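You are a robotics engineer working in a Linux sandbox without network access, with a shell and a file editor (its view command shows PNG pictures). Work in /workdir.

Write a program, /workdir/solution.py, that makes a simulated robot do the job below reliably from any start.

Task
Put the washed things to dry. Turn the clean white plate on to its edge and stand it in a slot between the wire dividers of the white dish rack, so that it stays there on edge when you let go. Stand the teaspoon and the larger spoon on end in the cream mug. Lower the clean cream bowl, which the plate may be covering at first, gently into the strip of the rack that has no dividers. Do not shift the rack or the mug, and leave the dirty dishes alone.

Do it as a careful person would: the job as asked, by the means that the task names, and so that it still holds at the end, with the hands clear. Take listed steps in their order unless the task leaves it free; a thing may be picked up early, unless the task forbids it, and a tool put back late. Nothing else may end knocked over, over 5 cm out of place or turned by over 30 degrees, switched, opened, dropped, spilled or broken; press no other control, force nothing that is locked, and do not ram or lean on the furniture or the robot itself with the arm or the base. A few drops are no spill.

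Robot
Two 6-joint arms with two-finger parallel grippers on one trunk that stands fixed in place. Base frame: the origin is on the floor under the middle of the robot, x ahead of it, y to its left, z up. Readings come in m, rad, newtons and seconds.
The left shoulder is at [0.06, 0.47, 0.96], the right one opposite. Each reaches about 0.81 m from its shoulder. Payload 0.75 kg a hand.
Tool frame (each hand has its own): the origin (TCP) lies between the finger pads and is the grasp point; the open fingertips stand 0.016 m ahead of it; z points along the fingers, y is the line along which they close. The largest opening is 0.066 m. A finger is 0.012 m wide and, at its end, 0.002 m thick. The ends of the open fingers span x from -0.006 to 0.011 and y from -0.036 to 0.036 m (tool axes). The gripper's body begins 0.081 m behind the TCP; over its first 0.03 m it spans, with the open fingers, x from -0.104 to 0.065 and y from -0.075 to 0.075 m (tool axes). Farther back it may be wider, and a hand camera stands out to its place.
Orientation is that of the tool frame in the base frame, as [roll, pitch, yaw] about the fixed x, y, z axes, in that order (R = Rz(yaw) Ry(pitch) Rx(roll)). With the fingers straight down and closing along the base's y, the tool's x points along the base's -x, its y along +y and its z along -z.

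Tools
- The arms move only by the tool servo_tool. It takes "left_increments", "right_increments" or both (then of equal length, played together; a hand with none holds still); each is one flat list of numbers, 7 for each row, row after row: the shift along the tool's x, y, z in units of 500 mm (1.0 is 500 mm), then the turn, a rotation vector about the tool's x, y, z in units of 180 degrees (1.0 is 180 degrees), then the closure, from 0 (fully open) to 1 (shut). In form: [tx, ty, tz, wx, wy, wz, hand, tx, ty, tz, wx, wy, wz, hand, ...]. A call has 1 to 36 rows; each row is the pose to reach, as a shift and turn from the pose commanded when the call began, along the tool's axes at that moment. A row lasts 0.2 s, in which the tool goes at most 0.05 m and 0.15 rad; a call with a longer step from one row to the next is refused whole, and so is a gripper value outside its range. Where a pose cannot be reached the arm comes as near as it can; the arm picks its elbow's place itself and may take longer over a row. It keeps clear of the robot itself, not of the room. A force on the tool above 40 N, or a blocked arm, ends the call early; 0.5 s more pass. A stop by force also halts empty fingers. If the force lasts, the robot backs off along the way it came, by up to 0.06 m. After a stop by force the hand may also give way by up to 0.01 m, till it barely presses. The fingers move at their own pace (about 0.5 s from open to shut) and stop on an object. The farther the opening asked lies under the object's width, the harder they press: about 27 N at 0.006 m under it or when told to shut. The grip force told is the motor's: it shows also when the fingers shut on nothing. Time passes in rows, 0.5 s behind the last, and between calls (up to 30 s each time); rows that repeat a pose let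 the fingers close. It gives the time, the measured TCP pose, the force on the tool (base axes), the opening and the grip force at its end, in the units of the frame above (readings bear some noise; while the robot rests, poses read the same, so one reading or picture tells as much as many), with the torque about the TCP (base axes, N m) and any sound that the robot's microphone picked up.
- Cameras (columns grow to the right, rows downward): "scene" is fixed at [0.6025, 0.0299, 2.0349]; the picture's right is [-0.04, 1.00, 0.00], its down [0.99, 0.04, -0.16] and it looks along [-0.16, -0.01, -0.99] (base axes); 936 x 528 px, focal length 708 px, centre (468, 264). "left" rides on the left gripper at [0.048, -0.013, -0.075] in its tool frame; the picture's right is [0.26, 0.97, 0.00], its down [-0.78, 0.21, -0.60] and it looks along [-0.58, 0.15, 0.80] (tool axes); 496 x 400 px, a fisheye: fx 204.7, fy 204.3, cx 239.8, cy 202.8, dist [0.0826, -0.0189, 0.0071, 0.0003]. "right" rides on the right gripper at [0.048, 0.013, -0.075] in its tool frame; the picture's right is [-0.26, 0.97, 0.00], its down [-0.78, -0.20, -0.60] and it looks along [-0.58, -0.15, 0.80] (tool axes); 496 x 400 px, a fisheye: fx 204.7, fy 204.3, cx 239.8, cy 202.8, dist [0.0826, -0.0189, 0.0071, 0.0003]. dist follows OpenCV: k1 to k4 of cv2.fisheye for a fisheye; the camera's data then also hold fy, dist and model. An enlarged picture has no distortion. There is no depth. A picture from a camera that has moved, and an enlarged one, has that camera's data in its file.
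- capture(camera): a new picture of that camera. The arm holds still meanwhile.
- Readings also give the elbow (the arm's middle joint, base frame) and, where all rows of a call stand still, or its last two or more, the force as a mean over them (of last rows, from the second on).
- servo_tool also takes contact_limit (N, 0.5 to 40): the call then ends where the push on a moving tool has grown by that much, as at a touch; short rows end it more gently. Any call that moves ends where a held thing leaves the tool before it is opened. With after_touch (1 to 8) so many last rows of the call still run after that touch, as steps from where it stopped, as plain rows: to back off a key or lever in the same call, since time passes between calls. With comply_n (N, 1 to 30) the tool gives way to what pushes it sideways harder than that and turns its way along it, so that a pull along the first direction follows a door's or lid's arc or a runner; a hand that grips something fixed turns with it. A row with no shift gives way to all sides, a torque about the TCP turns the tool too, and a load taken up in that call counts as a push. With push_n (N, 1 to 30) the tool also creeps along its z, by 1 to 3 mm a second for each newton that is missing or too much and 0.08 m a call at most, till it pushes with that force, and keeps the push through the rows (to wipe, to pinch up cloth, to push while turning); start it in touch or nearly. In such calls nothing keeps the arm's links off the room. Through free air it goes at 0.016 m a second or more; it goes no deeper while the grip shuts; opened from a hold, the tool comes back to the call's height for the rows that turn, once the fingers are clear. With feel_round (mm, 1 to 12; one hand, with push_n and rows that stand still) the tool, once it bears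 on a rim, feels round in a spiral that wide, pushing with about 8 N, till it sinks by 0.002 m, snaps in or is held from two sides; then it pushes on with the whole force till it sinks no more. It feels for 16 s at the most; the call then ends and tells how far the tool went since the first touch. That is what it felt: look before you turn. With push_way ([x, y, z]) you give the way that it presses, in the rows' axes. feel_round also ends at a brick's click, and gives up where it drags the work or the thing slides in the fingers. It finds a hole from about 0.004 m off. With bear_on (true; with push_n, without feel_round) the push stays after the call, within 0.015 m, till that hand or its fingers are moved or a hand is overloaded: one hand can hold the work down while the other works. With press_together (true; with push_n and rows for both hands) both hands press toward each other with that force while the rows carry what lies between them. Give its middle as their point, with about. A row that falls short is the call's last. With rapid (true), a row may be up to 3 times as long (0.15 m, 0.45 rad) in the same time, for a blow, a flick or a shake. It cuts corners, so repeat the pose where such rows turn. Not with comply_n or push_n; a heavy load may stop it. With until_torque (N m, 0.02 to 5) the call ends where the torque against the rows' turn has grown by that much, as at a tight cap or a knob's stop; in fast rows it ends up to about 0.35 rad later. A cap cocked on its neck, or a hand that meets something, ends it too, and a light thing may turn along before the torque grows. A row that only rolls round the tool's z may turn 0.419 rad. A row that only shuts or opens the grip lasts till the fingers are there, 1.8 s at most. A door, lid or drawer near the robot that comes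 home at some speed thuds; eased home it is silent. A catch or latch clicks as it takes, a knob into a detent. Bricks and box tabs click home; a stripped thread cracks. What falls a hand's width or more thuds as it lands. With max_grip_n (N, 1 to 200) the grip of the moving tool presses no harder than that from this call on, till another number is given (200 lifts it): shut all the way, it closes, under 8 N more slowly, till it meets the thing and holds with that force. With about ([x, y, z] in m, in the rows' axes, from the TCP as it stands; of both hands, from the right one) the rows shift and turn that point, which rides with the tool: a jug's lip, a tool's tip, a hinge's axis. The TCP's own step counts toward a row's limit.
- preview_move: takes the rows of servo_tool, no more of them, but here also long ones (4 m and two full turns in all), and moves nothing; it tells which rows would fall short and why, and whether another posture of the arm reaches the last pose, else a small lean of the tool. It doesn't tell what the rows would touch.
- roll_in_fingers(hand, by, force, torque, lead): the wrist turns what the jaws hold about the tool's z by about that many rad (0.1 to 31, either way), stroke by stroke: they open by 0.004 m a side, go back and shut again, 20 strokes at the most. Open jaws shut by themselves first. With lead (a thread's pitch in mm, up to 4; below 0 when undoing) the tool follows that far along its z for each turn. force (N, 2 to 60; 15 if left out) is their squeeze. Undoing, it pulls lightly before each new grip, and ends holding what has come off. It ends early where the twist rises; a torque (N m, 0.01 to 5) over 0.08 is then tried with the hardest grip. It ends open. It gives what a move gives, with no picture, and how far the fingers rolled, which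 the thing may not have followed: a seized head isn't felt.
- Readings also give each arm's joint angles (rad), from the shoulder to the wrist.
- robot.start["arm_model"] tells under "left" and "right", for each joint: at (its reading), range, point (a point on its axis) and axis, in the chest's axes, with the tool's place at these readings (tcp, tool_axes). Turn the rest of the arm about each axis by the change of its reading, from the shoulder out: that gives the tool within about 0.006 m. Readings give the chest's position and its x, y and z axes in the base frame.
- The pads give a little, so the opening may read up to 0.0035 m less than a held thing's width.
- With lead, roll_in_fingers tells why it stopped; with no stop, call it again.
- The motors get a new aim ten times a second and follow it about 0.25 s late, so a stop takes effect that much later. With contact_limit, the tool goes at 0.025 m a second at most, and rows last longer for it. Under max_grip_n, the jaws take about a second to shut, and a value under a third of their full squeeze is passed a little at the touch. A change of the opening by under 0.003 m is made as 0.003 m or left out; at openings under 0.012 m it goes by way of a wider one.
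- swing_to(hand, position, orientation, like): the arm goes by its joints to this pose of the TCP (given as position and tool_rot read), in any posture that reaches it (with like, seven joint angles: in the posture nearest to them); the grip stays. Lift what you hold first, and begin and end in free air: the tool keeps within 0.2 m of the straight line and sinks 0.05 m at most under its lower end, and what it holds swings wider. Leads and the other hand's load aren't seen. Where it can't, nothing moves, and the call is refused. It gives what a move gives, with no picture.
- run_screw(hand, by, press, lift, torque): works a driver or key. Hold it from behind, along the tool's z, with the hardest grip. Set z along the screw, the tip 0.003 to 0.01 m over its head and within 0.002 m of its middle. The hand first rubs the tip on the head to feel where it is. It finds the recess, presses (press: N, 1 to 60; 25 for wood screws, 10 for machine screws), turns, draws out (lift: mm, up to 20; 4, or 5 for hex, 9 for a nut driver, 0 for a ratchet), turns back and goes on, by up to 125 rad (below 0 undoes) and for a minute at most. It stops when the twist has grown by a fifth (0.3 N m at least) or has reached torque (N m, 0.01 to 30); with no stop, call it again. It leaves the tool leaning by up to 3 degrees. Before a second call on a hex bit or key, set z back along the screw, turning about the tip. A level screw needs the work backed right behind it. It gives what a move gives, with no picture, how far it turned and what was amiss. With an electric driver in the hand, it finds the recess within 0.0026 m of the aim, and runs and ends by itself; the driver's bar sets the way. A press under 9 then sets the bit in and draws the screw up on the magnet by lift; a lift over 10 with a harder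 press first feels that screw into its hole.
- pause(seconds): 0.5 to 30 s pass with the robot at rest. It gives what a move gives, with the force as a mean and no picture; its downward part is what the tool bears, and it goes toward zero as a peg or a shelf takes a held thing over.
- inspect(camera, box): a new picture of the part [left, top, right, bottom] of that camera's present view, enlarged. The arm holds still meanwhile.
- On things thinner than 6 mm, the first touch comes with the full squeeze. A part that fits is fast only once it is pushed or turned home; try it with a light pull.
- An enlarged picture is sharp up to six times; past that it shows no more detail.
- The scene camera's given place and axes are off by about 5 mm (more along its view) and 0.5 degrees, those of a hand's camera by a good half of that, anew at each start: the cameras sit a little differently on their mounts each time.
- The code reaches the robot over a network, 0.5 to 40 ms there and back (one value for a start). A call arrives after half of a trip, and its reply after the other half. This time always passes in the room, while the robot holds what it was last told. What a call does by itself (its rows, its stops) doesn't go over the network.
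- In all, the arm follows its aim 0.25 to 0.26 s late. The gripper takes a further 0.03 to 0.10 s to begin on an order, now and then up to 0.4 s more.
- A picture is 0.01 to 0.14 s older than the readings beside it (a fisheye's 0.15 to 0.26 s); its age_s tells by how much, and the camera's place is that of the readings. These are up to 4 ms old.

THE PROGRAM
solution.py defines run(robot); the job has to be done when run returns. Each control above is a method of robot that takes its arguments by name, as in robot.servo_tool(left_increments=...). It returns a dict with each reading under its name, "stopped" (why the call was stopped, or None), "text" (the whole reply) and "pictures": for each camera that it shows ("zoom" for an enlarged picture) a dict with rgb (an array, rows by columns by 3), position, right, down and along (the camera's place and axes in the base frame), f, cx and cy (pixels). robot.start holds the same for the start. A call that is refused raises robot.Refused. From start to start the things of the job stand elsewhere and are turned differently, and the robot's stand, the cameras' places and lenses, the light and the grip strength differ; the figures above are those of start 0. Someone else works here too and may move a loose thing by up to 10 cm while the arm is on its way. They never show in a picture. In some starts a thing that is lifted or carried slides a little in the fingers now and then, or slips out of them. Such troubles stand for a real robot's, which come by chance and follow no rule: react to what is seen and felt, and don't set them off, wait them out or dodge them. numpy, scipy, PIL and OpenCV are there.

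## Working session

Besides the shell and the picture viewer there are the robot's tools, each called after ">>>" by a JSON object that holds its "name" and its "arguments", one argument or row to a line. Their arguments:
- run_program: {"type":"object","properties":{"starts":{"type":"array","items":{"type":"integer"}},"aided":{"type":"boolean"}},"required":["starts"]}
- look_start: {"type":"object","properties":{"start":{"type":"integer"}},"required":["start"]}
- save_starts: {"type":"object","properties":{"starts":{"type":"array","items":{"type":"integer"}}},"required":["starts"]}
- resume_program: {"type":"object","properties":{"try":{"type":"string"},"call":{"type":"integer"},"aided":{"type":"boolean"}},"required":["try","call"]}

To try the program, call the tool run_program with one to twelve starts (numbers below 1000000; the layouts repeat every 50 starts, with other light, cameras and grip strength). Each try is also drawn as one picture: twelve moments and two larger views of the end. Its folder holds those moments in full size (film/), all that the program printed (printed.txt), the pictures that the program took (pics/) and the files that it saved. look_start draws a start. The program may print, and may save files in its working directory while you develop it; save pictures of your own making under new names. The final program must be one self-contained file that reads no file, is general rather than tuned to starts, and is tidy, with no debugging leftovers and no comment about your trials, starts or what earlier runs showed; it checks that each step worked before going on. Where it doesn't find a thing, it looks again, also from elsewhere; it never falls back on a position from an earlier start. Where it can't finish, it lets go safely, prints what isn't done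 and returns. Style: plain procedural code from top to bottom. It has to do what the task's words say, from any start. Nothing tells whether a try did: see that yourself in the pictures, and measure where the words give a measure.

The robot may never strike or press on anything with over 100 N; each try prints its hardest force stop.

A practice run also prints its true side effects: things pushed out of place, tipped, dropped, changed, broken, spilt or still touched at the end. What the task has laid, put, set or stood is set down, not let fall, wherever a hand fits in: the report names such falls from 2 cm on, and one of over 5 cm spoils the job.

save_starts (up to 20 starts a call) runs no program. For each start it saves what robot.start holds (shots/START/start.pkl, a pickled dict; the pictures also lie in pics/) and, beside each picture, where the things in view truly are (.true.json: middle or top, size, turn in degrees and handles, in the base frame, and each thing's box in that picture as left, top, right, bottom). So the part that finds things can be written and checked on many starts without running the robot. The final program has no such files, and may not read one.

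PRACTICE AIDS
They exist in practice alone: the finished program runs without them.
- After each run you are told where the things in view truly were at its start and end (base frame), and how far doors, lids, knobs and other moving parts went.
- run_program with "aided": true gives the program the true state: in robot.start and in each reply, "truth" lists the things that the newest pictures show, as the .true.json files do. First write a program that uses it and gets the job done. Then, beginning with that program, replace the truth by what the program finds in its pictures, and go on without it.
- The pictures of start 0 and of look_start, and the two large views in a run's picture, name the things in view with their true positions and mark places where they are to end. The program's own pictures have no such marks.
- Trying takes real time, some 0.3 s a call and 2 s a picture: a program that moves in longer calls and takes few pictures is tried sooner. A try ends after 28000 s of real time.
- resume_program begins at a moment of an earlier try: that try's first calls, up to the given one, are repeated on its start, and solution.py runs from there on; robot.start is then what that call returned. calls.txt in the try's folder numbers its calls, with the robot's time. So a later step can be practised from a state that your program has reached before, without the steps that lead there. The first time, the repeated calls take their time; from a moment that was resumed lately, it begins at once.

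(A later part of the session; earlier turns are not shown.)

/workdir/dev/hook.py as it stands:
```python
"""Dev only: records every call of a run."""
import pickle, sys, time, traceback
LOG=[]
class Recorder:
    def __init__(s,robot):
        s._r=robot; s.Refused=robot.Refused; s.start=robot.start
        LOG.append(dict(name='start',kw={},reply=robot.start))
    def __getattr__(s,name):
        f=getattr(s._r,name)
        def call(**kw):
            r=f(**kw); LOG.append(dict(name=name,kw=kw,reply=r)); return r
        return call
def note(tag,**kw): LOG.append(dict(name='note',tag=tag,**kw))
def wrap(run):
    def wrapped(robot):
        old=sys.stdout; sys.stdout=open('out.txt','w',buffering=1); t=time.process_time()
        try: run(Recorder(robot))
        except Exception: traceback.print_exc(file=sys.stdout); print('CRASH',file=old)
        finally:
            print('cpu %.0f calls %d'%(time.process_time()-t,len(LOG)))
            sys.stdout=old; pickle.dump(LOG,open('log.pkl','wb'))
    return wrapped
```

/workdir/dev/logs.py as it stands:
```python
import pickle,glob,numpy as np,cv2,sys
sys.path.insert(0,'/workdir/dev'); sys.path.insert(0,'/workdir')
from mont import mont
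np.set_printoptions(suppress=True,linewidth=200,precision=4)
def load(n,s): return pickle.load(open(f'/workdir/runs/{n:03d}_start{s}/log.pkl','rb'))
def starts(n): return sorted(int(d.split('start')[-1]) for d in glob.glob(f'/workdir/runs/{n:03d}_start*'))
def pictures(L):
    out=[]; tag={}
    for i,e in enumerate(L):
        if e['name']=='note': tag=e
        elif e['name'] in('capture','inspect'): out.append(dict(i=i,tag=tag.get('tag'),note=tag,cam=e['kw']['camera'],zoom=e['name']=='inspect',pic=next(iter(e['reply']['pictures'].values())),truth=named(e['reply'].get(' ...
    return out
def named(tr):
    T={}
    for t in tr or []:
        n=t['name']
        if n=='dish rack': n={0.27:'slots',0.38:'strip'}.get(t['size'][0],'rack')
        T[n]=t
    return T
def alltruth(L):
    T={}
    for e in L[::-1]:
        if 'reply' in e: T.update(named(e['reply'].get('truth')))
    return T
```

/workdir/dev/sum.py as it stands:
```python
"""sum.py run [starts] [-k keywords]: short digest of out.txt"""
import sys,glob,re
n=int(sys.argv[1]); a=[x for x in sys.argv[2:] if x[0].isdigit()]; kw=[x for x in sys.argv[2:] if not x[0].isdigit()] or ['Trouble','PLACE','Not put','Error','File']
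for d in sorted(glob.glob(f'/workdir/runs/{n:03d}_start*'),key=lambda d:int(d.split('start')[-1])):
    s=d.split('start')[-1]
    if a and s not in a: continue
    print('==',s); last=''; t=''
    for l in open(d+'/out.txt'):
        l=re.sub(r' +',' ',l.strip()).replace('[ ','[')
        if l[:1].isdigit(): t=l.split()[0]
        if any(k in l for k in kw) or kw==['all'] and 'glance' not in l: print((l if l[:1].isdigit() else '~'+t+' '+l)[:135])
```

```bash
cd /workdir && cat src/3_see.py src/4_find.py
```

```text
# ---------------------------------------------------------------------------------- pictures

def make_view(picture, pose=None):
    """A picture with its camera's pose, which by default is the one that the robot tells."""
    if pose is None:
        pose = shift(*picture["position"])
        axes = np.array([picture["right"], picture["down"], picture["along"]]).T
        pose[:3, :3] = Rotation.from_matrix(axes).as_matrix()
    return SimpleNamespace(picture=picture, image=picture["rgb"].astype(np.float32), pose=pose, fields={})


def project(view, points):
    """Pixels, as column + 1j * row, of points in the camera's frame."""
    lens = view.picture
    x, y, z = np.moveaxis(points.astype(np.float32), -1, 0)
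    if lens.get("model") == "fisheye":
        radius = np.hypot(x, y) + 1e-9
        angle = np.arctan2(radius, z)
        scale = angle / radius * np.polyval(np.r_[lens["dist"][::-1], 1].astype(np.float32), angle * angle)
    else:
        scale = 1 / np.maximum(z, 1e-3)
    pixels = lens["f"] * x * scale + lens["cx"] - 0.5
    return (pixels + 1j * (lens.get("fy", lens["f"]) * y * scale + lens["cy"] - 0.5)).astype(np.complex64)


def pixels_of(view, points):
    return project(view, carry(np.linalg.inv(view.pose), points))


def sample(image, pixels):
    return cv2.remap(image, pixels.real.copy(), pixels.imag.copy(), cv2.INTER_LINEAR)


def line_field(image, blur, wires):
    """Where edges, or bright wires, run: their direction at double angle, and what isn't dark."""
    smooth = cv2.GaussianBlur(image, (0, 0), blur)
    if wires:
        xx, yy, xy = (cv2.Sobel(smooth[..., 2], -1, *order) for order in ((2, 0), (0, 2), (1, 1)))
        lines = xx - yy + 2j * xy
        lines *= np.clip(-(xx + yy) / (abs(lines) + 1e-6) + 0.5, 0, 1)
    else:
        lines = -((cv2.Sobel(smooth, -1, 1, 0) + 1j * cv2.Sobel(smooth, -1, 0, 1)) ** 2).sum(-1)
        lines /= np.sqrt(abs(lines)) + 1e-6
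    grey = image.mean(-1)
    lit = cv2.dilate(np.uint8(grey > 0.4 * np.percentile(grey, 90)), np.ones((7, 7))) > 0
    lines *= lit / (abs(lines) + 2 * np.median(abs(lines[lit])) + 1e-6) if lit.any() else 0
    return np.dstack([lines.real, lines.imag, lit]).astype(np.float32)


def agreement(view, outline, poses, blur=1.0):
    """How well an outline at each of these poses lies on the picture's lines, from 0 to 1."""
    kind = blur, outline is OUTLINES["rack"][0]
    if kind not in view.fields:
        view.fields[kind] = line_field(view.image, *kind)
    to_camera = (np.linalg.inv(view.pose) @ poses).reshape(-1, 4, 4).astype(np.float32)
    ends = project(view, carry(to_camera, outline.reshape(-1, 3).astype(np.float32)))
    found = sample(view.fields[kind], (ends[:, ::2] + ends[:, 1::2]) / 2)
    way = (ends[:, 1::2] - ends[:, ::2]) ** 2
    match = (found[..., 0] * way.real + found[..., 1] * way.imag) / (abs(way) + 0.1)
    return match.sum(-1) / np.maximum(found[..., 2].sum(-1), 0.6 * len(outline))


def likeness(views, parts, blur, poses):
    """Agreement over several pictures, in which an outline's worst part counts most."""
    scores = np.mean([[agreement(view, part, poses, blur) for part in parts] for view in views], 0)
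    return (scores.mean(0) + scores.min(0)) / 2


def openness(view, poses):
    """The cosine between the line of sight and the axis of a dish at each of these poses."""
    local = np.linalg.inv(view.pose) @ poses
    return abs((local[..., :3, Z] * local[..., :3, 3]).sum(-1)) / length(local[..., :3, 3])


def mark_bare_counter(world, view):
    """Notes for each pixel how much it looks like bare counter. Rack and mug count as not bare."""
    grey = cv2.GaussianBlur(view.image, (0, 0), 0.6).mean(-1)
    usual = np.log(np.median(grey[grey >= 0.4 * np.percentile(grey, 90)]) + 12)
    local = np.log(cv2.medianBlur(np.uint8(grey), 61) + np.float32(12))
    odd = abs(np.log(grey + 12) - np.where(abs(local - usual) < 0.3, local, usual))
    view.bare = excess(1 - 2 * odd).astype(np.float32)
    for name in {"rack", "mug"} & set(world.things):
        points = carry(np.linalg.inv(view.pose) @ world.things[name], BALLS[name][:, :3])
        pixels = project(view, points[points[:, Z] > 0.02])
        if len(pixels):
            hull = cv2.convexHull(np.int32(np.clip(np.c_[pixels.real, pixels.imag], -1e4, 1e4)))
            cv2.fillConvexPoly(view.bare, hull, 0)
    view.roomy = cv2.blur(view.bare, (15, 15))


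def spoon_likeness(view, name, poses):
    """How well a spoon lying at each of these poses explains the edges and the gap in the counter."""
    pixels = pixels_of(view, carry(poses.reshape(-1, 4, 4), PROBES[name].reshape(-1, 3)))
    bare = sample(view.bare, pixels).reshape(-1, 7, 24)
    thirds = bare[:, :4].reshape(-1, 4, 3, 8)
    handle = thirds[:, ::3].mean(-1).min(1) - thirds[:, 1:3].min(1).mean(-1)
    bowl = np.sort(bare[:, 6])[:, 12:].mean(-1) - bare[:, 4:6].mean(-1).max(1)
    contrast = np.c_[handle, bowl, bowl]
    return (contrast.mean(1) + contrast.min(1)) / 4 + likeness([view], OUTLINES[name], 1.0, poses) / 2


def fit(score, poses_for, spread, tries=600, rounds=40):
    """The best scoring pose of those that parameters within the spread give, and its score."""
    spread = np.array(spread)

    def cost(choice):
        return 0.03 * ((choice.T / spread) ** 2).mean(-1) - score(poses_for(choice))

    pose = poses_for(search(cost, -spread, spread, tries, rounds)[0])
    return pose, score(pose)[0]


def scan(view, name, height, middle, reach):
    """The likeliest level poses of a thing within reach of a point, along x and along y."""
    step = 0.004 if name == "rack" else 0.003
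    count, border = int(2 * reach / step), int(length(np.vstack(OUTLINES[name])[..., :2]).max() / step) + 4
    offsets = step * np.arange(-border, count + border) - reach
    xs, ys = np.meshgrid(middle[X] + offsets, middle[Y] + offsets, indexing="ij")

    @cache
    def layer(z):
        pixels = pixels_of(view, np.dstack([xs, ys, np.full_like(xs, height + z)]))
        if name in SPOON_SCALE:
            return sample(cv2.GaussianBlur(view.bare, (0, 0), 1), pixels)
        field = line_field(sample(cv2.GaussianBlur(view.image, (0, 0), 0.8), pixels), 0.8, name == "rack")
        return field[..., 0] + 1j * field[..., 1]

    def mean_at(points, weights):
        cells = np.round(points[:, :2] / step).astype(int) + border
        return sum((layer(round(z / 0.006) * 0.006)[i:i + count, j:j + count] * weight).real
                   for (i, j), z, weight in zip(cells, points[:, Z], weights)) / len(points)

    def score_at(yaw):
        if name in SPOON_SCALE:
            bare = [mean_at(row[::2], np.ones(12, np.float32)) for row in carry(turn(Z, yaw), PROBES[name])]
            handle = np.minimum(bare[0], bare[3]) - (bare[1] + bare[2]) / 2
            bowl = 0.3 + 0.6 * bare[6] - (bare[4] + bare[5]) / 2
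            return (handle + bowl) / 2 + np.minimum(handle, bowl)
        outline = OUTLINES[name][0]
        level = carry(turn(Z, yaw), outline[abs(outline[:, 1, Z] - outline[:, 0, Z]) < 0.003][::2])
        way = level[:, 1] - level[:, 0]
        return mean_at(level.mean(1), np.exp(-2j * np.arctan2(way[:, X], way[:, Y])).astype(np.complex64))

    yaws = np.arange(0, 360, {"rack": 2, "teaspoon": 4, "spoon": 3}.get(name, 360)) * DEG
    scores = np.array([score_at(yaw) for yaw in yaws])
    best = scores.max(0)
    peaks = np.argwhere((best == cv2.dilate(best, np.ones((5, 5)))) & (best > 0))
    peaks = peaks[np.argsort(-best[tuple(peaks.T)])[:8 if name in SPOON_SCALE else 4]]
    return [shift(*middle[:2] + step * peak - reach, height) @ turn(Z, yaws[scores[:, peak[0], peak[1]].argmax()])
            for peak in peaks]


# ---------------------------------------------------------------------------------- finding

# The heights at which a thing's frame is looked for, and the score from which it counts as seen.
HEIGHTS = {"plate": (COUNTER + 0.082, COUNTER + 0.02), "bowl": (COUNTER + 0.068,)}
SEEN = {"plate": 0.55, "bowl": 0.48, "mug": 0.45, "teaspoon": 0.34, "spoon": 0.37}
# How far a held thing may slide along, and twist about, the tool's axes.
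SLIP = {"plate": (1e-4, 1e-4, 0.012, 0.2, 0.8, 0.04), "bowl": (0.01, 0.002, 0.012, 0.25, 0.5, 0.05),
        **dict.fromkeys(SPOON_SCALE, (0.02, 0.003, 0.01, 0.05, 0.7, 0.08))}
# Where a hand's camera looks at its side of the counter: ahead, outward and its two slants.
STATIONS = [(-0.1, 0.35, 0.25, 0), (-0.06, 0.35, 0.4, 0.45), (0.02, 0.35, 0.25, 0), (-0.06, 0.33, 0.4, -0.4),
            (-0.1, 0.5, 0.3, 0), (0.04, 0.48, 0.25, 0.2), (0.02, 0.28, 0.15, -0.2)]
STAR = np.vstack([np.eye(3), -np.eye(3)])


def calibrate_mount(arm, picture):
    """Where the hand's camera sits on the tool, from the outline of the open fingertips."""
    flip = [1, -arm.outward, 1]
    near = [(.012, .042, -.002), (.0086, .033, .016), (-.0018, .033, .016), (-.0024, .0325, -.009)]
    far = [(.012, -.0419, -.0045), (.0083, -.033, .016), (-.0019, -.033, .016), (-.0066, -.0337, -.002)]
    tips = np.vstack([strokes(pair, 0.002) for tip in (near, far) for pair in zip(tip, tip[1:])]) * flip
    view = make_view(picture)
    view.image = 40 * np.log(view.image + 10)
    view.pose = np.linalg.inv(arm.read) @ view.pose
    view.pose[:3, 3] = np.array([0.0482, 0.0128, -0.0747]) * flip
    offset, _ = fit(partial(likeness, [view], [tips], 0.8), lambda step: shift(*step), [0.008, 0.008, 0.012], 6000)
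    return np.linalg.inv(offset) @ view.pose


def enlarge(robot, camera, pose, points):
    """An enlarged view of what lies between these points, from a camera whose pose may be given."""
    whole = make_view(robot.start["pictures"][camera], pose)
    pixels = pixels_of(whole, points)
    size = np.array(whole.image.shape[1::-1])
    low = np.clip([pixels.real.min(), pixels.imag.min()], 0, size - 60)
    high = np.clip([pixels.real.max(), pixels.imag.max()], low + 60, size)
    reply = robot.inspect(camera=camera, box=[int(edge) for edge in (*low, *high)])
    return make_view(reply["pictures"]["zoom"], pose)


def snapshot(arm):
    return make_view(arm.robot.capture(camera=arm.side)["pictures"][arm.side], true_pose(arm) @ arm.mount)


def close_up(arm, centre, radius):
    """A view through the hand's camera, enlarged round a point."""
    return enlarge(arm.robot, arm.side, true_pose(arm) @ arm.mount, centre + radius * STAR)


def from_above(world, centre, radius):
    """A view through the scene camera, enlarged round a point."""
    return enlarge(world.robot, "scene", world.overhead, centre + radius * STAR)


def settled(rack):
    """The rack's pose as seen from afar, set right by the fact that it stands on the counter.

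    It stands level, or with a foot or two over the counter's edge and at most one foot in the air.
    """
    if length(rack[Z, :2]) < 1.7 * DEG:
        return shift(*rack[:2, 3], COUNTER) @ turn(Z, np.arctan2(rack[Y, X], rack[X, X]))
    return shift(z=COUNTER - np.sort(carry(rack, RACK_FEET)[:, Z])[-2]) @ rack


def find_rack(world):
    """Looks for the rack with the scene camera, first between the arms and then all round."""
    def fit_near(guess, view, blur, reach):
        return fit(partial(likeness, [view], OUTLINES["rack"], blur), lambda step: nudge(guess, step.T),
                   [reach] * 3 + [4 * reach] * 3, 4000, 100)

    for reach in (0.3, 0.45):
        corners = np.array([(0.45 + x, y, z) for x in (-reach, reach) for y in (-0.1 - reach, 0.1 + reach)
                            for z in (COUNTER, COUNTER + 0.13)])
        view = enlarge(world.robot, "scene", None, corners)
        pose, score = max((fit_near(guess, view, 2, 0.03) for guess in scan(view, "rack", COUNTER, corners.mean(0), reach)),
                          key=lambda found: found[1], default=(None, 0))
        if score > 0.3:
            view = enlarge(world.robot, "scene", None, carry(pose, 1.1 * BALLS["rack"][:, :3]))
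            pose = fit_near(pose, view, 1.5, 0.012)[0]
            world.things["rack"] = settled(pose)
            offset = (world.things["rack"] - pose) @ [0, 0, 0.08, 1]
            world.overhead = shift(*offset[:3]) @ view.pose
            return
        for arm in world.arms:
            stand_by(world, arm)
    raise Trouble("the rack is not to be seen")


def stand_by(world, arm):
    """Takes a hand up and out of the way, to its own side."""
    look_over(world, arm, world.middle + [-0.04, 0.42 * arm.outward, 0], 0.4, (0.25, 0))


def glance(world, arm, reach=0.018, swing=0.045):
    """The hand camera's whole view. If that shows the rack, the arm's readings are corrected by it."""
    view, hand, rack = snapshot(arm), true_pose(arm), world.things["rack"]
    seen, score = fit(partial(likeness, [view], OUTLINES["rack"], 1.5),
                      lambda step: hand @ np.linalg.inv(nudge(hand, step.T)) @ rack,
                      [reach] * 3 + [swing] * 3, 12000, 100)
    view.shows_rack = score > (0.3 if arm.holds else 0.4)  # Shut fingers and their load hide much of it.
    if view.shows_rack:
        learn_error(arm, rack @ np.linalg.inv(seen) @ hand)
        view.pose = true_pose(arm) @ arm.mount
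    return view


def orient(world, arm):
    """Finds the error of an arm's readings from a view of the whole rack."""
    for ahead, outward in ((-0.05, 0.08), (-0.08, 0.14), (-0.02, 0.11)):
        look_over(world, arm, world.things["rack"][:3, 3] + [ahead, outward * arm.outward, 0.03], 0.4, (0.25, 0))
        if glance(world, arm, 0.028, 0.12).shows_rack:
            return stand_by(world, arm)
    raise Trouble(f"the {arm.side} camera does not show the rack")


def refine(score, name, guess, reach, rise=0.002):
    """The best scoring pose near a guess, at the same tilt, and its score."""
    spread = [reach, reach, rise if name in HEIGHTS else 1e-4, 8 * reach if name in SPOON_SCALE else 1e-4]
    tries = int(2e6 * reach * (2 * reach + 5 * rise))
    return fit(score, lambda step: shift(*step[:3]) @ guess @ turn(Z, step[3]), spread, tries, 25)


def locate_dish(views, name, guess):
    """The pose near a guess, at whatever tilt, on which several views agree best, and its score."""
    def score(poses):  # Seen on edge, a rim fits any straight line.
        return np.mean([agreement(view, OUTLINES[name][0], poses, 3) * np.minimum(4 * openness(view, poses), 1)
                        for view in views], 0)

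    return fit(score, lambda step: shift(*step[:3]) @ guess @ turn(X, step[3]) @ turn(Y, step[4]),
               [0.03, 0.03, 0.025, 0.45, 0.45], 20000, 100)


def recognise(world, views, name, middle, unsure):
    """The pose of a thing on which two of the views agree best, or None. It mustn't lie in sure things."""
    def is_free(pose):
        return crowding(world, world.arms[0], pose, BALLS[name], -0.001, ("counter", "room", *unsure)) == 0

    for view in views:
        mark_bare_counter(world, view)
    scores = [partial(spoon_likeness, view, name) if name in SPOON_SCALE else
              partial(likeness, [view], OUTLINES[name], 1.2) for view in views]
    guesses = [refine(score, name, guess, 0.008) for view, score in zip(views, scores)
               for height in HEIGHTS.get(name, [COUNTER]) for guess in scan(view, name, height, middle, 0.3)]
    guesses.sort(key=lambda guess: -guess[1])
    best, least = None, SEEN[name]
    for pose, value in guesses:
        if value > least and is_free(pose):
            fits = [refine(score, name, pose, 0.008) for score in scores]
            value = np.sort([value for _, value in fits])[-2:].mean()
            if value > least:
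                best, least, best_fits = pose, value, fits
    if best is None and name in HEIGHTS:
        askew = [locate_dish(views, name, pose) for pose, _ in guesses[:6]]
        return max((found for found in askew if found[1] > 0.35 and is_free(found[0])),
                   key=lambda found: found[1], default=[None])[0]
    if best is not None and name == "mug":
        spins = turn(Z, np.arange(0, 360, 3) * DEG)
        votes = sum(value * agreement(view, MUG_HANDLE, pose @ spins) for view, (pose, value) in zip(views, best_fits))
        return best @ spins[votes.argmax()]
    return best


def find(world, arm, name):
    """Looks for a thing, and for its neighbours, from ever more places."""
    names = ("plate", "bowl") if name in HEIGHTS else ("mug", "spoon", "teaspoon")
    names = [other for other in names if other == name or other not in (*world.placed, arm.holds)]
    views = world.survey = []
    for ahead, outward, *slant in STATIONS:
        target = world.middle + [ahead, outward * arm.outward, 0.01]
        look_over(world, arm, target, 0.4, (slant[0], -arm.outward * slant[1]))
        glance(world, arm)
        views.append(close_up(arm, target + [0.04, 0, 0], 0.21))
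        if len(views) in (3, 5, 7):
            unsure = {*names, *world.placed}
            for other in names:
                pose = recognise(world, views, other, world.middle + [0, 0.4 * arm.outward, 0], unsure)
                if pose is not None:
                    world.things[other] = pose
                    world.known.add(other)
                    unsure.remove(other)
            if name not in unsure and "mug" not in unsure:
                if name in HEIGHTS:
                    world.left_limit = world.things[name][Y, 3] + 0.19
                return
    raise Trouble(f"the {name if name in unsure else 'mug'} is not to be seen")


def sight(world, view, name, reach):
    """Tells if a view from nearby shows a thing within reach of where it was, and notes where exactly."""
    rise = reach if name == "plate" else 0.002  # Only the plate is neared from the side, which shows its height.
    pose, score = refine(partial(likeness, [view], OUTLINES[name], 1.0), name, world.things[name], reach, rise)
    if score < (0.5 + 14 * reach) * SEEN[name]:  # A wider search finds better chance matches.
        return False
    world.things[name] = pose
    return True


def fit_grip(name, hand, grip, pairs, own, reach):
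    """The hand's pose and the grip that best explain two outside cameras' views and the hand's own."""
    outline, blur = OUTLINES[name], 3 if name == "plate" else 1.5
    spread = np.r_[[reach] * 3, SLIP[name]]

    def poses_for(step):
        held = hand @ nudge(np.eye(4), step[3:].T) @ grip
        return np.array([held, shift(*step[:3]) @ held])

    def score(poses):
        outside = sum(likeness(pair, outline, blur, poses[1]) for pair in pairs)
        return (outside + likeness([own], outline, 1.5, poses[0])) / 3

    (held, seen), value = fit(score, poses_for, spread, 12000, 150)
    return seen @ np.linalg.inv(held) @ hand, np.linalg.inv(hand) @ held, value


def measure_grip(world, arm, helper, reach):
    """Finds how the held thing has slid or twisted between the pads, and where it truly hangs.

    Two cameras see it before and after a short lift; the difference hides the background.
    """
    start = true_pose(arm)
    centre = (start @ arm.grip)[:3, 3] + [0, 0, 0.01]
    before = close_up(helper, centre, 0.14), from_above(world, centre, 0.14)
    slide(arm, shift(-0.025, 0, 0.02) @ start)
    after = close_up(helper, centre, 0.14), from_above(world, centre, 0.14)
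    hand = true_pose(arm)
    for old, new in zip(before, after):
        old.image = new.image = new.image - old.image + 128
        old.pose = hand @ np.linalg.inv(start) @ old.pose
    own = snapshot(arm) if arm.holds == "plate" else close_up(arm, (hand @ arm.grip)[:3, 3], 0.1)
    hand, grip, score = fit_grip(arm.holds, hand, arm.grip, list(zip(before, after)), own, reach)
    if score > 0.2:
        arm.grip = grip
        learn_error(arm, hand)
```

```bash
cd /workdir && cat src/5_job.py; cat dev/t_grip4.py; cat dev/t_grip3.py | head -60
```

```text
# ---------------------------------------------------------------------------------- the job

def helper_of(world, arm):
    return world.arms[arm is world.arms[0]]


def pinches(arm):
    return arm.opening == 0 and 0.0008 < arm.width < 0.016


def shortfall(arm, goal):
    return goal[:3, 3] - true_pose(arm)[:3, 3]


def pick(world, arm, name, may_detour):
    """Takes a thing and lifts it. Gives the spot on which it has to be laid first, if any."""
    for _ in range(3):
        (choice, spot), expected = plan_grip(world, arm, name, may_detour), world.things[name]
        arm.opening = WIDEST
        travel(world, arm, way_to_grip(name, expected, choice)[0])
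        if not sight(world, glance(world, arm), name, 0.018):
            raise Trouble(f"the {name} is not where it was")
        if length(difference(world.things[name], expected)[:3]) < 0.012:
            break
    arm.retreat = true_pose(arm)
    set_grip(arm, OPENING[name])
    slide(arm, way_to_grip(name, world.things[name], choice)[1])
    if not sight(world, snapshot(arm), name, 0.008):
        raise Trouble(f"the {name} has been moved")
    way = way_to_grip(name, world.things[name], choice)
    if name in SPOON_SCALE:
        creep(arm, [way[2] @ shift(z=-0.012), way[2], shift(z=-0.008) @ way[2]], 2, 14)
    else:
        creep(arm, [way[2] @ shift(z=-0.015), way[2]], 4, 4)
    if length(shortfall(arm, way[2])) > 0.014:
        raise Trouble(f"the hand was held up on its way to the {name}")
    set_grip(arm, 0)
    if not pinches(arm):
        raise Trouble(f"the fingers did not get the {name}")
    arm.holds, arm.grip, arm.retreat = name, np.linalg.inv(grip_on(name, choice)), way[4]
    creep(arm, way[3:4], 7)
    slide(arm, way[4])
    arm.retreat = None
    return spot


def watch(world, helper, centre):
    """Brings the free hand's camera to bear on a point, from its own side. Tells if it sees the rack."""
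    look_over(world, helper, centre, 0.5, (RANDOM.uniform(0.2, 0.4), -helper.outward))
    return glance(world, helper).shows_rack


def line_up(world, arm, name):
    """Brings the held thing over its place, checks how it hangs, and gives the way down."""
    helper = helper_of(world, arm)
    if name in SPOON_SCALE:
        look_over(world, arm, world.things["mug"][:3, 3] + [0, 0, 0.095], 0.26, (0.5, 0))
        if not sight(world, glance(world, arm), "mug", 0.018):
            find(world, arm, "mug")
    for _ in range(3):
        choice, cost = choose(partial(rest_cost, world, arm, name, arm.grip), REST_RANGE[name])
        if cost > 0.1:
            raise Trouble(f"there is no room to put the {name} in")
        way = way_to_rest(world, name, choice)
        travel(world, arm, way[0] @ np.linalg.inv(arm.grip))
        shown = watch(world, helper, way[0][:3, 3]), glance(world, arm).shows_rack
        if not any(shown) and name in HEIGHTS:
            stand_by(world, helper)
            stand_by(world, arm)
            find_rack(world)
            raise Trouble("the rack was not seen in its place")
        measure_grip(world, arm, helper, 0.005 if all(shown) else 0.015)
        if rest_cost(world, arm, name, arm.grip, choice) < cost + 0.006:
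            break
        stand_by(world, helper)
    return way


def let_go(world, arm):
    """Opens the fingers round what has been set down, and draws them back."""
    name, hand = arm.holds, true_pose(arm)
    way = shift(z=[0.035, 0.07]) @ hand if name == "bowl" else hand @ shift(z=[-0.035, -0.07])
    arm.holds, arm.retreat, world.things[name] = None, way[1], hand @ arm.grip
    set_grip(arm, OPENING[name])
    creep(arm, way[:1], 7)
    slide(arm, way[1], 0.012)
    arm.retreat = None


def put(world, arm, name):
    """Sets the held thing down in its place."""
    tools = line_up(world, arm, name) @ np.linalg.inv(arm.grip)
    arm.retreat = tools[0]
    beyond = [] if name in SPOON_SCALE else [shift(z=-0.006) @ tools[-1]]
    creep(arm, [*tools, *beyond], 4, 15)
    if length(shortfall(arm, tools[-1])) > 0.018:
        raise Trouble(f"the {name} did not go right down")
    let_go(world, arm)


def is_in_place(world, arm, name):
    """Looks at a thing that has been set down, with both hands' cameras."""
    helper, expected = helper_of(world, arm), world.things[name]
    centre = expected[:3, 3] if name in HEIGHTS else world.things["mug"][:3, 3] + [0, 0, 0.1]
    look_over(world, arm, centre, 0.33, (RANDOM.uniform(0.2, 0.4), -0.5 * arm.outward))
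    watch(world, helper, centre)
    glance(world, arm)
    views = [close_up(camera, centre, 0.12) for camera in (arm, helper)]
    if name in SPOON_SCALE:
        return stands_in_mug(world, views, name)
    pose, score = locate_dish(views, name, expected)
    if score < 0.2:
        return False
    world.things[name] = pose
    world.known.add(name)
    inside = np.linalg.inv(world.things["rack"]) @ pose
    across, along, height = inside[:3, 3]
    if name == "plate":
        return abs(inside[Y, Z]) > 0.9 and height < 0.14 and DIVIDERS[0] - 0.01 < along < DIVIDERS[-1] + 0.01
    return inside[Z, Z] > 0.9 and height < 0.11 and across < -0.05


def stands_in_mug(world, views, name):
    """Tells if the views show a spoon's handle leaning on the mug's rim, and notes its pose."""
    mug = world.things["mug"]
    for view in views:
        seen, _ = refine(partial(likeness, [view], OUTLINES["mug"], 1.2), "mug", mug, 0.018)
        view.pose = mug @ np.linalg.inv(seen) @ view.pose

    def leaning(step):
        spin, skew, lean, roll, rise = step
        on_rim = mug @ turn(Z, spin) @ shift(0.031, 0, 0.095) @ turn(Z, skew)
        return on_rim @ shift(-0.087 * np.tan(0.5 + lean), 0, rise - 0.085) @ on_end(name, 0.5 + lean, roll)

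    handle = OUTLINES[name][0]
    pose, score = fit(partial(likeness, views, [handle[handle[:, 0, X] < -0.01]], 2), leaning,
                      [4, 0.6, 0.25, 2.5, 0.012], 40000, 100)
    if score > 0.25:
        world.things[name] = pose
    return score > 0.25


def is_by_its_place(world, name):
    """Tells if a thing was last known to be in or over the rack or the mug."""
    x, y, _ = (np.linalg.inv(world.things["rack" if name in HEIGHTS else "mug"]) @ world.things[name])[:3, 3]
    return abs(x) < 0.15 and abs(y) < 0.2 if name in HEIGHTS else np.hypot(x, y) < 0.04


def back_off(world, arm, name):
    """After trouble, takes the hand back out."""
    if arm.holds and not pinches(arm):
        arm.holds, world.things[name] = None, true_pose(arm) @ arm.grip
    if not arm.holds:
        set_grip(arm, OPENING[name])
    if arm.retreat is not None:
        goal, arm.retreat = arm.retreat, None
        slide(arm, goal, 0.012)


def set_down(world, arm, spot):
    """Lays the held thing on a spot of the counter, or back where it was taken from."""
    tool = spot @ np.linalg.inv(arm.grip)
    travel(world, arm, shift(z=0.07) @ tool)
    arm.retreat = shift(z=0.07) @ tool
    creep(arm, [shift(z=0.02) @ tool, shift(z=-0.004) @ tool], 3, 10)
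    let_go(world, arm)


def attempt(step, *arguments):
    """Runs a step and gives what it gives, or None after trouble."""
    try:
        return step(*arguments)
    except Trouble as trouble:
        print("Trouble:", trouble)
        return None


def move_to_place(world, arm, name):
    """One go at a thing, from wherever the last one ended. Tells if the thing is in its place."""
    stand_by(world, helper_of(world, arm))
    if not arm.holds:
        if name in world.things and is_by_its_place(world, name):
            if is_in_place(world, arm, name):
                return True
            stand_by(world, helper_of(world, arm))
        if name not in world.known:
            find(world, arm, name)
        spot = pick(world, arm, name, True)
        if spot is not None:
            set_down(world, arm, spot)
            pick(world, arm, name, False)
    put(world, arm, name)
    return is_in_place(world, arm, name)


def put_to_dry(world, arm, name):
    """Has several goes at a thing. If it won't go in from one grip, it is put back and taken anew."""
    for go in range(1, 10):
        if arm.holds not in (None, name):
            return
        if attempt(move_to_place, world, arm, name):
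            world.placed.append(name)
            return
        world.known.discard(name)
        attempt(back_off, world, arm, name)
        if arm.holds and go % 3 == 0:
            attempt(set_down, world, arm, world.things[name])
            attempt(back_off, world, arm, name)


def make_arm(robot, side, outward):
    arm = SimpleNamespace(robot=robot, side=side, outward=outward, shoulder=np.array([0.06, 0.47 * outward, 0.96]),
                          error=NO_ERROR, opening=WIDEST, holds=None, grip=None, retreat=None)
    take_reading(arm, robot.start)
    arm.aim, arm.mount = arm.read, calibrate_mount(arm, robot.start["pictures"][side])
    return arm


def get_bearings(world):
    find_rack(world)
    world.middle = np.r_[world.things["rack"][:2, 3], COUNTER]
    for arm in world.arms:
        orient(world, arm)
    return True


def run(robot):
    left, right = make_arm(robot, "left", 1), make_arm(robot, "right", -1)
    world = SimpleNamespace(robot=robot, arms=[left, right], things={}, known=set(), placed=[], survey=[],
                            middle=np.array([0.42, 0, COUNTER]), left_limit=0.58)
    steps = [(left, "plate"), (right, "teaspoon"), (right, "spoon"), (left, "bowl")]
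    if any(attempt(get_bearings, world) for _ in range(2)):
        for arm, name in steps:
            put_to_dry(world, arm, name)
    for arm in world.arms:
        attempt(stand_by, world, arm)
    undone = [name for _, name in steps if name not in world.placed]
    print("Not put to dry: " + ", ".join(undone) if undone else "All four things are put to dry.")
import sys; sys.path.insert(0,'/workdir/dev')
from t_grip3 import *
def change_map(view,other,hands,T,k):
    K=np.ones((k,k)); a,b=[np.log(cv2.GaussianBlur(v.image,(0,0),.8)+30) for v in(view,other)]; a-=np.median(a-b,(0,1))
    F=np.minimum(abs(a-np.clip(a,cv2.erode(b,K),cv2.dilate(b,K))).max(-1)/T,1)
    m=np.maximum(*[mask_hand(v,hands,.006) for v in(view,other)])
    return cv2.GaussianBlur(((F-.4)*(1-m)).astype(np.float32),(0,0),1.5)
def variant(c,T,k,neg,wown,pen):
    n=c['thing']; hand,grip=c['hand_pose'],c['grip']; own=make_view(*c['own']); V=[]
    for p in c['pairs']:
        a,b=[make_view(*v) for v in p]; a.G,b.G=change_map(a,b,hand,T,k),change_map(b,a,hand,T,k); V+=[a,b]
    spread=np.r_[[.015]*3,.005,.002,.008,.03,1.5,.08,.035,3.2]; pts=PROBES[n][:,::2].reshape(-1,3)
    def poses(st):
        pad=hand@shift(z=.01)@nudge(np.eye(4),st[3:9].T)@shift(z=-.01)
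        held=pad@grip@shift(st[9],0,.007)@turn(X,st[10])@shift(z=-.007); return held,shift(*st[:3])@held
    def cost(st):
        held,seen=poses(st); P=carry(seen,pts); g=np.mean([sample(v.G,pixels_of(v,P)) for v in V],0).reshape(-1,7,12).mean(-1)
        s=g[:,[1,2,4,5]].mean(1)-neg*g[:,6]
        if wown: s=s+wown*agreement(own,OUTLINES[n][0],held,1.5)
        return -s+pen*((st.T/spread)**2).mean(-1)
    st,v=search(cost,-spread,spread,12000,120); P=c['fix']@poses(st)[1]
    return '%.2f tw%4.0f r%4.0f '%(-v,st[7]/DEG,st[10]/DEG)+tip(c,P)
def tip(c,P):
    t=c['true']; ax=np.array(t['centre'])-t['handles'][0]; ax/=length(ax); k=SPOON_SCALE[c['thing']]
    m=carry(P,np.array([[0,0,.009*k]]))[0]-t['centre']; return 'c%2.0f,%3.0f a%2.0f'%(length(m[:2])*1e3,m[2]*1e3,np.degrees(np.arccos(np.clip(ax@P[:3,0],-1,1))))
def one(c): return '%d:%2d:%d %s '%(c['r'],c['s'],c['k'],c['thing'][:3])+tip(c,c['fix']@c['hand_pose']@c['grip'])+' | '+' | '.join(variant(c,*v) for v in V)
V=eval(sys.argv[2])
if __name__=='__main__':
    from multiprocessing import Pool
    print('\n'.join(Pool(2).map(one,list(cases(eval(sys.argv[1]),['spoon','teaspoon'])))))
"""region-based spoon fit"""
import sys; sys.path.insert(0,'/workdir/dev')
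from t_grip import *
def changed(view,other,k=5,T=25):
    K=np.ones((k,k)); a,b=[cv2.GaussianBlur(v.image,(0,0),.8) for v in(view,other)]
    return np.minimum(abs(a-np.clip(a,cv2.erode(b,K),cv2.dilate(b,K))).max(-1)/T,1)
def mask_hand(view,hand,opening,grow=.003):
    m=np.zeros(view.image.shape[:2],np.float32); B=hand_balls(opening); c=carry(np.linalg.inv(view.pose)@hand,B[:,:3]); px=project(view,c)
    for p,z,r in zip(px,c[:,2],B[:,3]):
        if z>.02: cv2.circle(m,(int(p.real),int(p.imag)),int(view.picture['f']*(r+grow)/z),1,-1)
    return m
if __name__=='__main__':
    ims=[]
    for arg in sys.argv[2:]:
        s,k=map(int,arg.split(':')); c=next(c for c in cases([int(sys.argv[1])]) if c['s']==s and c['k']==k)
        if not ims: print(c['true'])
        for j,p in enumerate(c['pairs']):
            a,b=[make_view(*v) for v in p]; F=changed(b,a); m=mask_hand(b,c['hand_pose'],.006)
            im=np.uint8(np.dstack([F*255,F*255*(1-.6*m),F*255*(1-.6*m)])); raw=draw(b,OUTLINES[c['thing']],c['hand_pose']@c['grip'],k=1,col=(0,255,0))
            ims+=[x[:496,(x.shape[1]-496)//2:][:,:496].copy() for x in(raw,im)]
    mont(ims,'/workdir/view/a.png',4,.72)
```

```bash
cd /workdir; python3 dev/sum.py 24 18 all | head -70; cat dev/show.py | head -60; cat dev/diag.py
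```

```text
== 18
3 rack 0.68 [0.395 -0.055 0.9 ] [0. 0.]
32 recognise plate 3 best 0.74 other 0.31 [0.467 0.338 0.981] tilt 0 err [2 1 -1]
32 recognise bowl 3 best 0.00 other 0.27 NONE askew 0.33
32 choose 0.009 [0.54 0.34 0.17 0. 0. 7.96 0.69 0.16 0. -1. ]
37 sight plate 0.77 True [3. 1. -3.] 0deg err [5 2 -4]
41 sight plate 0.66 True [4. 3. -1.] 0deg err [8 5 -5]
50 short pick [0. -1. 0.] w 0.036
60 choose 0.007 [7.62 0.69 0.16 0. -0.36]
79 grip plate 0.39 [-0. -0. -12.] [-1. -0. 1.] hand [4. -0. -1.] err [0 1 0]
113 short put [-0. -1. 5.] w 0.0036
134 IN PLACE plate 0.43 err [4 2 3] true [0.392, 0.091, 1.015] 84
153 recognise mug 3 best 0.00 other 0.42 NONE
153 recognise spoon 3 best 0.48 other 0.45 [0.322 -0.387 0.9 ] tilt 0 err [3 1 0]
153 recognise teaspoon 3 best 0.61 other 0.60 [0.377 -0.364 0.9 ] tilt 0 err [-3 -1 0]
166 recognise mug 5 best 0.00 other 0.45 NONE
166 recognise spoon 5 best 0.48 other 0.47 [0.322 -0.387 0.9 ] tilt 0 err [3 1 0]
166 recognise teaspoon 5 best 0.61 other 0.60 [0.377 -0.364 0.9 ] tilt 0 err [-3 -1 0]
177 recognise mug 7 best 0.00 other 0.54 NONE
177 recognise spoon 7 best 0.48 other 0.47 [0.317 -0.384 0.9 ] tilt 0 err [-2 4 0]
177 recognise teaspoon 7 best 0.61 other 0.60 [0.377 -0.364 0.9 ] tilt 0 err [-3 -1 0]
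~177 Trouble: the mug is not to be seen
~177 Traceback (most recent call last):
~177 File "/workdir/dev/hook.py", line 17, in wrapped
~177 try: run(Recorder(robot))
~177 ~~~^^^^^^^^^^^^^^^^^
~177 File "solution.py", line 1293, in _run
~177 try: _main(robot)
~177 ~~~~~^^^^^^^
~177 File "solution.py", line 1211, in run
~177 put_to_dry(world, arm, name)
~177 ~~~~~~~~~~^^^^^^^^^^^^^^^^^^
~177 File "solution.py", line 1178, in put_to_dry
~177 if attempt(move_to_place, world, arm, name):
~177 ~~~~~~~^^^^^^^^^^^^^^^^^^^^^^^^^^^^^^^^^
~177 File "solution.py", line 1149, in attempt
~177 return step(*arguments)
~177 File "solution.py", line 1159, in move_to_place
~177 if name in world.things and is_by_its_place(world, name):
~177 ~~~~~~~~~~~~~~~^^^^^^^^^^^^^
~177 File "solution.py", line 1122, in is_by_its_place
~177 x, y, _ = (np.linalg.inv(world.things["rack" if name in HEIGHTS else "mug"]) @ world.things[name])[:3, 3]
~177 ~~~~~~~~~~~~^^^^^^^^^^^^^^^^^^^^^^^^^^^^^^^^^^^^^^
~177 KeyError: 'mug'
~177 cpu 42 calls 180
"""show.py run start i1,i2,.. | tag [-raw]: the logged pictures with believed outlines (held thing: as believed next)"""
import sys; sys.path.insert(0,'/workdir/dev')
from t_hand import *
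def views(L):
    for p in pictures(L):
        n=p['note']
        if p['cam']=='scene' or 'mount' not in n: continue
        p['view']=make_view(p['pic'],n['hand']@n['mount']); yield p
if __name__=='__main__':
    ims=[];lab=[]; W=640
    for s in sys.argv[2].split(','):
      L=load(int(sys.argv[1]),int(s)); sel=sys.argv[3].split(',')
      for p in views(L):
        if not any((t==str(p['i'])) if t.isdigit() else t in p['tag'] for t in sel): continue
        n=p['note']; v=p['view']; k=W/max(v.image.shape[:2]); im=cv2.resize(v.picture['rgb'][:,:,::-1].copy(),None,fx=k,fy=k,interpolation=cv2.INTER_CUBIC); th=dict(n['things'])
        nx=next((e for e in L[p['i']:] if e['name']=='note' and 'things' in e and not e['tag'].startswith(p['tag'][:8])),n); th=dict(nx['things']) if '-next' in sys.argv else th
        h=[e for e in L[:p['i']] if e['name']=='servo_tool' and 'held' in e][-1:]; g=next((e for e in L[p['i']:] if 'held' in e),None)
        if h and g and 'line_up' in p['tag']:
            o=[e['hand'] for e in L[L.index(h[0]) if 0 else max(i for i,e in enumerate(L[:p['i']]) if e is h[0]):p['i']] if e['name']=='note' and e.get('holds')]
            th[g['held'][0]]=(o[-1] if o else h[0]['held'][1])@(g if '-next' in sys.argv else h[0])['held'][2]
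        if '-raw' not in sys.argv:
          for nm,pose in th.items():
            if nm!='rack' or '-rack' in sys.argv: draw(v,OUTLINES[nm],pose,im,k)
        ims.append(im); lab.append('%s #%d %s %s'%(s,p['i'],p['cam'][0],p['tag'].split('<')[0]))
    ims=ims[:9]; mont(ims,'/workdir/view/a.png',min(3,len(ims)) if len(ims)!=4 else 2,1 if len(ims)<5 else .75,lab)


# ---- dev wrapper
import sys; sys.path.insert(0,'/workdir/dev')
import hook, logs
np.set_printoptions(suppress=True,linewidth=200)
W=[]; NM={'plate':'side plate','bowl':'cereal bowl'}
def _chain(n=3):
    f=sys._getframe(2); out=[]
    while f and len(out)<n:
        k=f.f_code.co_name
        if k not in('g','attempt','<listcomp>','<genexpr>','<lambda>') and k[0]!='_': out.append(k)
        f=f.f_back
    return '<'.join(out)
def _wrap(name,after=None,before=None):
    f=globals()[name]
    def g(*a,**k):
        b=before(*a) if before else None; r=f(*a,**k)
        if after: after(r,b,*a)
        return r
    globals()[name]=g
def _t(): return '%d'%(len(hook.LOG))
def _pic(arm):
    hook.note(_chain(4).split('<',0)[0],read=arm.read,hand=true_pose(arm),error=arm.error.copy(),mount=arm.mount,holds=arm.holds,grip=arm.grip,things=dict(W[0].things)); return hook.LOG[-1]
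def _truth(name):
    for e in hook.LOG[::-1][:12]:
        t=logs.named(e.get('reply',{}).get('truth')).get(NM.get(name,name))
        if t: return t
def _fix():
    for e in hook.LOG[::-1]:
        s=logs.named(e.get('reply',{}).get('truth')).get('strip')
        if s:
            r=W[0].things['rack']; return shift(*s['top'][:2],.9)@turn(Z,(s['yaw']+90)*DEG)@shift(.083)@np.linalg.inv(shift(*r[:2,3],.9)@turn(Z,np.arctan2(r[1,0],r[0,0])))
def _err(name,P):
    t=_truth(name); F=_fix()
    if not t or F is None or 'centre' not in t: return ''
    c=(F@P@{'plate':shift(z=-.01),'bowl':shift(z=-.034),'spoon':shift(z=.009),'teaspoon':shift(z=.007),'mug':shift(.019,0,.0475)}[name])[:3,3]
    return 'err %s'%((c-t['centre'])*1000).round().astype(int)
SC=[0]
_wrap('fit',lambda r,b,*a:SC.__setitem__(0,r[1]))
_wrap('find_rack',lambda r,b,w:print(_t(),'rack %.2f'%SC[0],w.things['rack'][:3,3].round(3),(w.things['rack'][2,:2]/DEG).round(1)),lambda w:W.append(w))
def _g(r,b,w,arm,*a):
    b['hand0']=b['hand']; b['hand']=true_pose(arm); d=difference(b['hand'],b['hand0']); b['score']=SC[0]
    print(_t(),'  glance',arm.side[0],b['tag'].split('<')[0],'%.2f'%SC[0],*(['%.0fmm %.1fdeg'%(length(d[:3])*1000,length(d[3:])/DEG)] if r.shows_rack else []))
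_wrap('glance',_g,lambda w,arm,*a:_pic(arm))
_snapshot=snapshot
def snapshot(arm):
    if _chain(1)!='glance': _pic(arm)
    return _snapshot(arm)
_wrap('close_up',None,lambda arm,*a:_pic(arm))
_refine=refine; RF=[]
def refine(*a):
    o=_refine(*a); RF.append(o); return o
def _rec(P,b,w,views,name,mid,uns):
    near=lambda p:P is not None and length(difference(p,P)[:2])<.02 and (name not in SPOON_SCALE or abs(difference(p,P)[5])<.3)
    print(_t(),' recognise',name,len(views),'best %.2f other %.2f'%(max([s for p,s in RF if near(p)]+[0]),max([s for p,s in RF if not near(p)]+[0])),*([P[:3,3].round(3),'tilt %.0f'%(np.arccos(min(1,P[2,2]))/DEG),_err(name,P)] if P is not None else ['NONE']),*(['askew %.2f'%max(LD)] if LD else []))
LD=[]; _wrap('locate_dish',lambda r,*a:LD.append(r[1]))
_wrap('recognise',_rec,lambda *a:(RF.clear(),LD.clear()))
_wrap('sight',lambda r,b,w,v,n,_:print(_t(),' sight',n,'%.2f'%RF[-1][1],r,(difference(w.things[n],b)[:3]*1000).round(),'%.0fdeg'%(length(difference(w.things[n],b)[3:])/DEG),_err(n,w.things[n])),lambda w,v,n,_:w.things[n])
_wrap('choose',lambda r,b,cost,*rg:print(_t(),'choose %.3f'%r[1],r[0].round(2)))
def _m(r,b,w,arm,h,reach):
    d=difference(arm.grip@np.linalg.inv(b[0]),np.eye(4)); print(_t(),' grip',arm.holds,'%.2f'%SC[0],(d[:3]*1000).round(),(d[3:]/DEG).round(),'hand',(difference(true_pose(arm),FG[0])[:3]*1000).round(),_err(arm.holds,true_pose(arm)@arm.grip))
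_wrap('measure_grip',_m,lambda w,arm,h,r:(arm.grip,))
FG=[0]
def _fg(name,hand,grip,pairs,own,reach):
    FG[0]=hand; hook.note('fit_grip',thing=name,hand_pose=hand,grip=grip,pairs=[[(v.picture,v.pose) for v in p] for p in pairs],own=(own.picture,own.pose),reach=reach,true=_truth(name),rack=W[0].things['rack'])
_wrap('fit_grip',None,_fg)
_wrap('shortfall',lambda r,b,*a:print(_t(),' short',_chain(1),(r*1000).round(),'w',a[0].width))
def _p(r,b,w,arm,n):
    t=_truth(n) or {}; print(_t(),'IN PLACE' if r else 'NOT IN PLACE',n,'%.2f'%SC[0],_err(n,w.things[n]),'true',t.get('centre'),t.get('tilt'))
_wrap('is_in_place',_p)
_take=take_reading
def take_reading(arm,reply):
    _take(arm,reply)
    if arm.holds and hook.LOG[-1]['name']=='servo_tool': hook.LOG[-1]['held']=(arm.holds,true_pose(arm),arm.grip,_chain(5))
_main=run
def _run(robot):
    try: _main(robot)
    finally: hook.note('fix',fix=_fix())
run=hook.wrap(_run)
```

```bash
cd /workdir && python3 dev/show.py 24 18 find -raw 2>&1 | tail -3; python3 - <<'E'
import sys; sys.path.insert(0,'/workdir/dev')
from t_hand import *
L=load(24,18)
print([(p['i'],p['cam'],p['tag'][:14]) for p in pictures(L) if p['i']>135])
E
```

```text
[(138, 'right', 'find<move_to_p'), (140, 'right', 'find<move_to_p'), (144, 'right', 'find<move_to_p'), (146, 'right', 'find<move_to_p'), (150, 'right', 'find<move_to_p'), (152, 'right', 'find<move_to_p'), (156, 'right', 'find<move_to_p'), (158, 'right', 'find<move_to_p'), (163, 'right', 'find<move_to_p'), (165, 'right', 'find<move_to_p'), (168, 'right', 'find<move_to_p'), (170, 'right', 'find<move_to_p'), (174, 'right', 'find<move_to_p'), (176, 'right', 'find<move_to_p')]
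```

```bash
cd /workdir && python3 dev/show.py 24 18 140,146,152,158,165,170,176 -raw 2>&1 | tail -3
```

```text
(no output)
```

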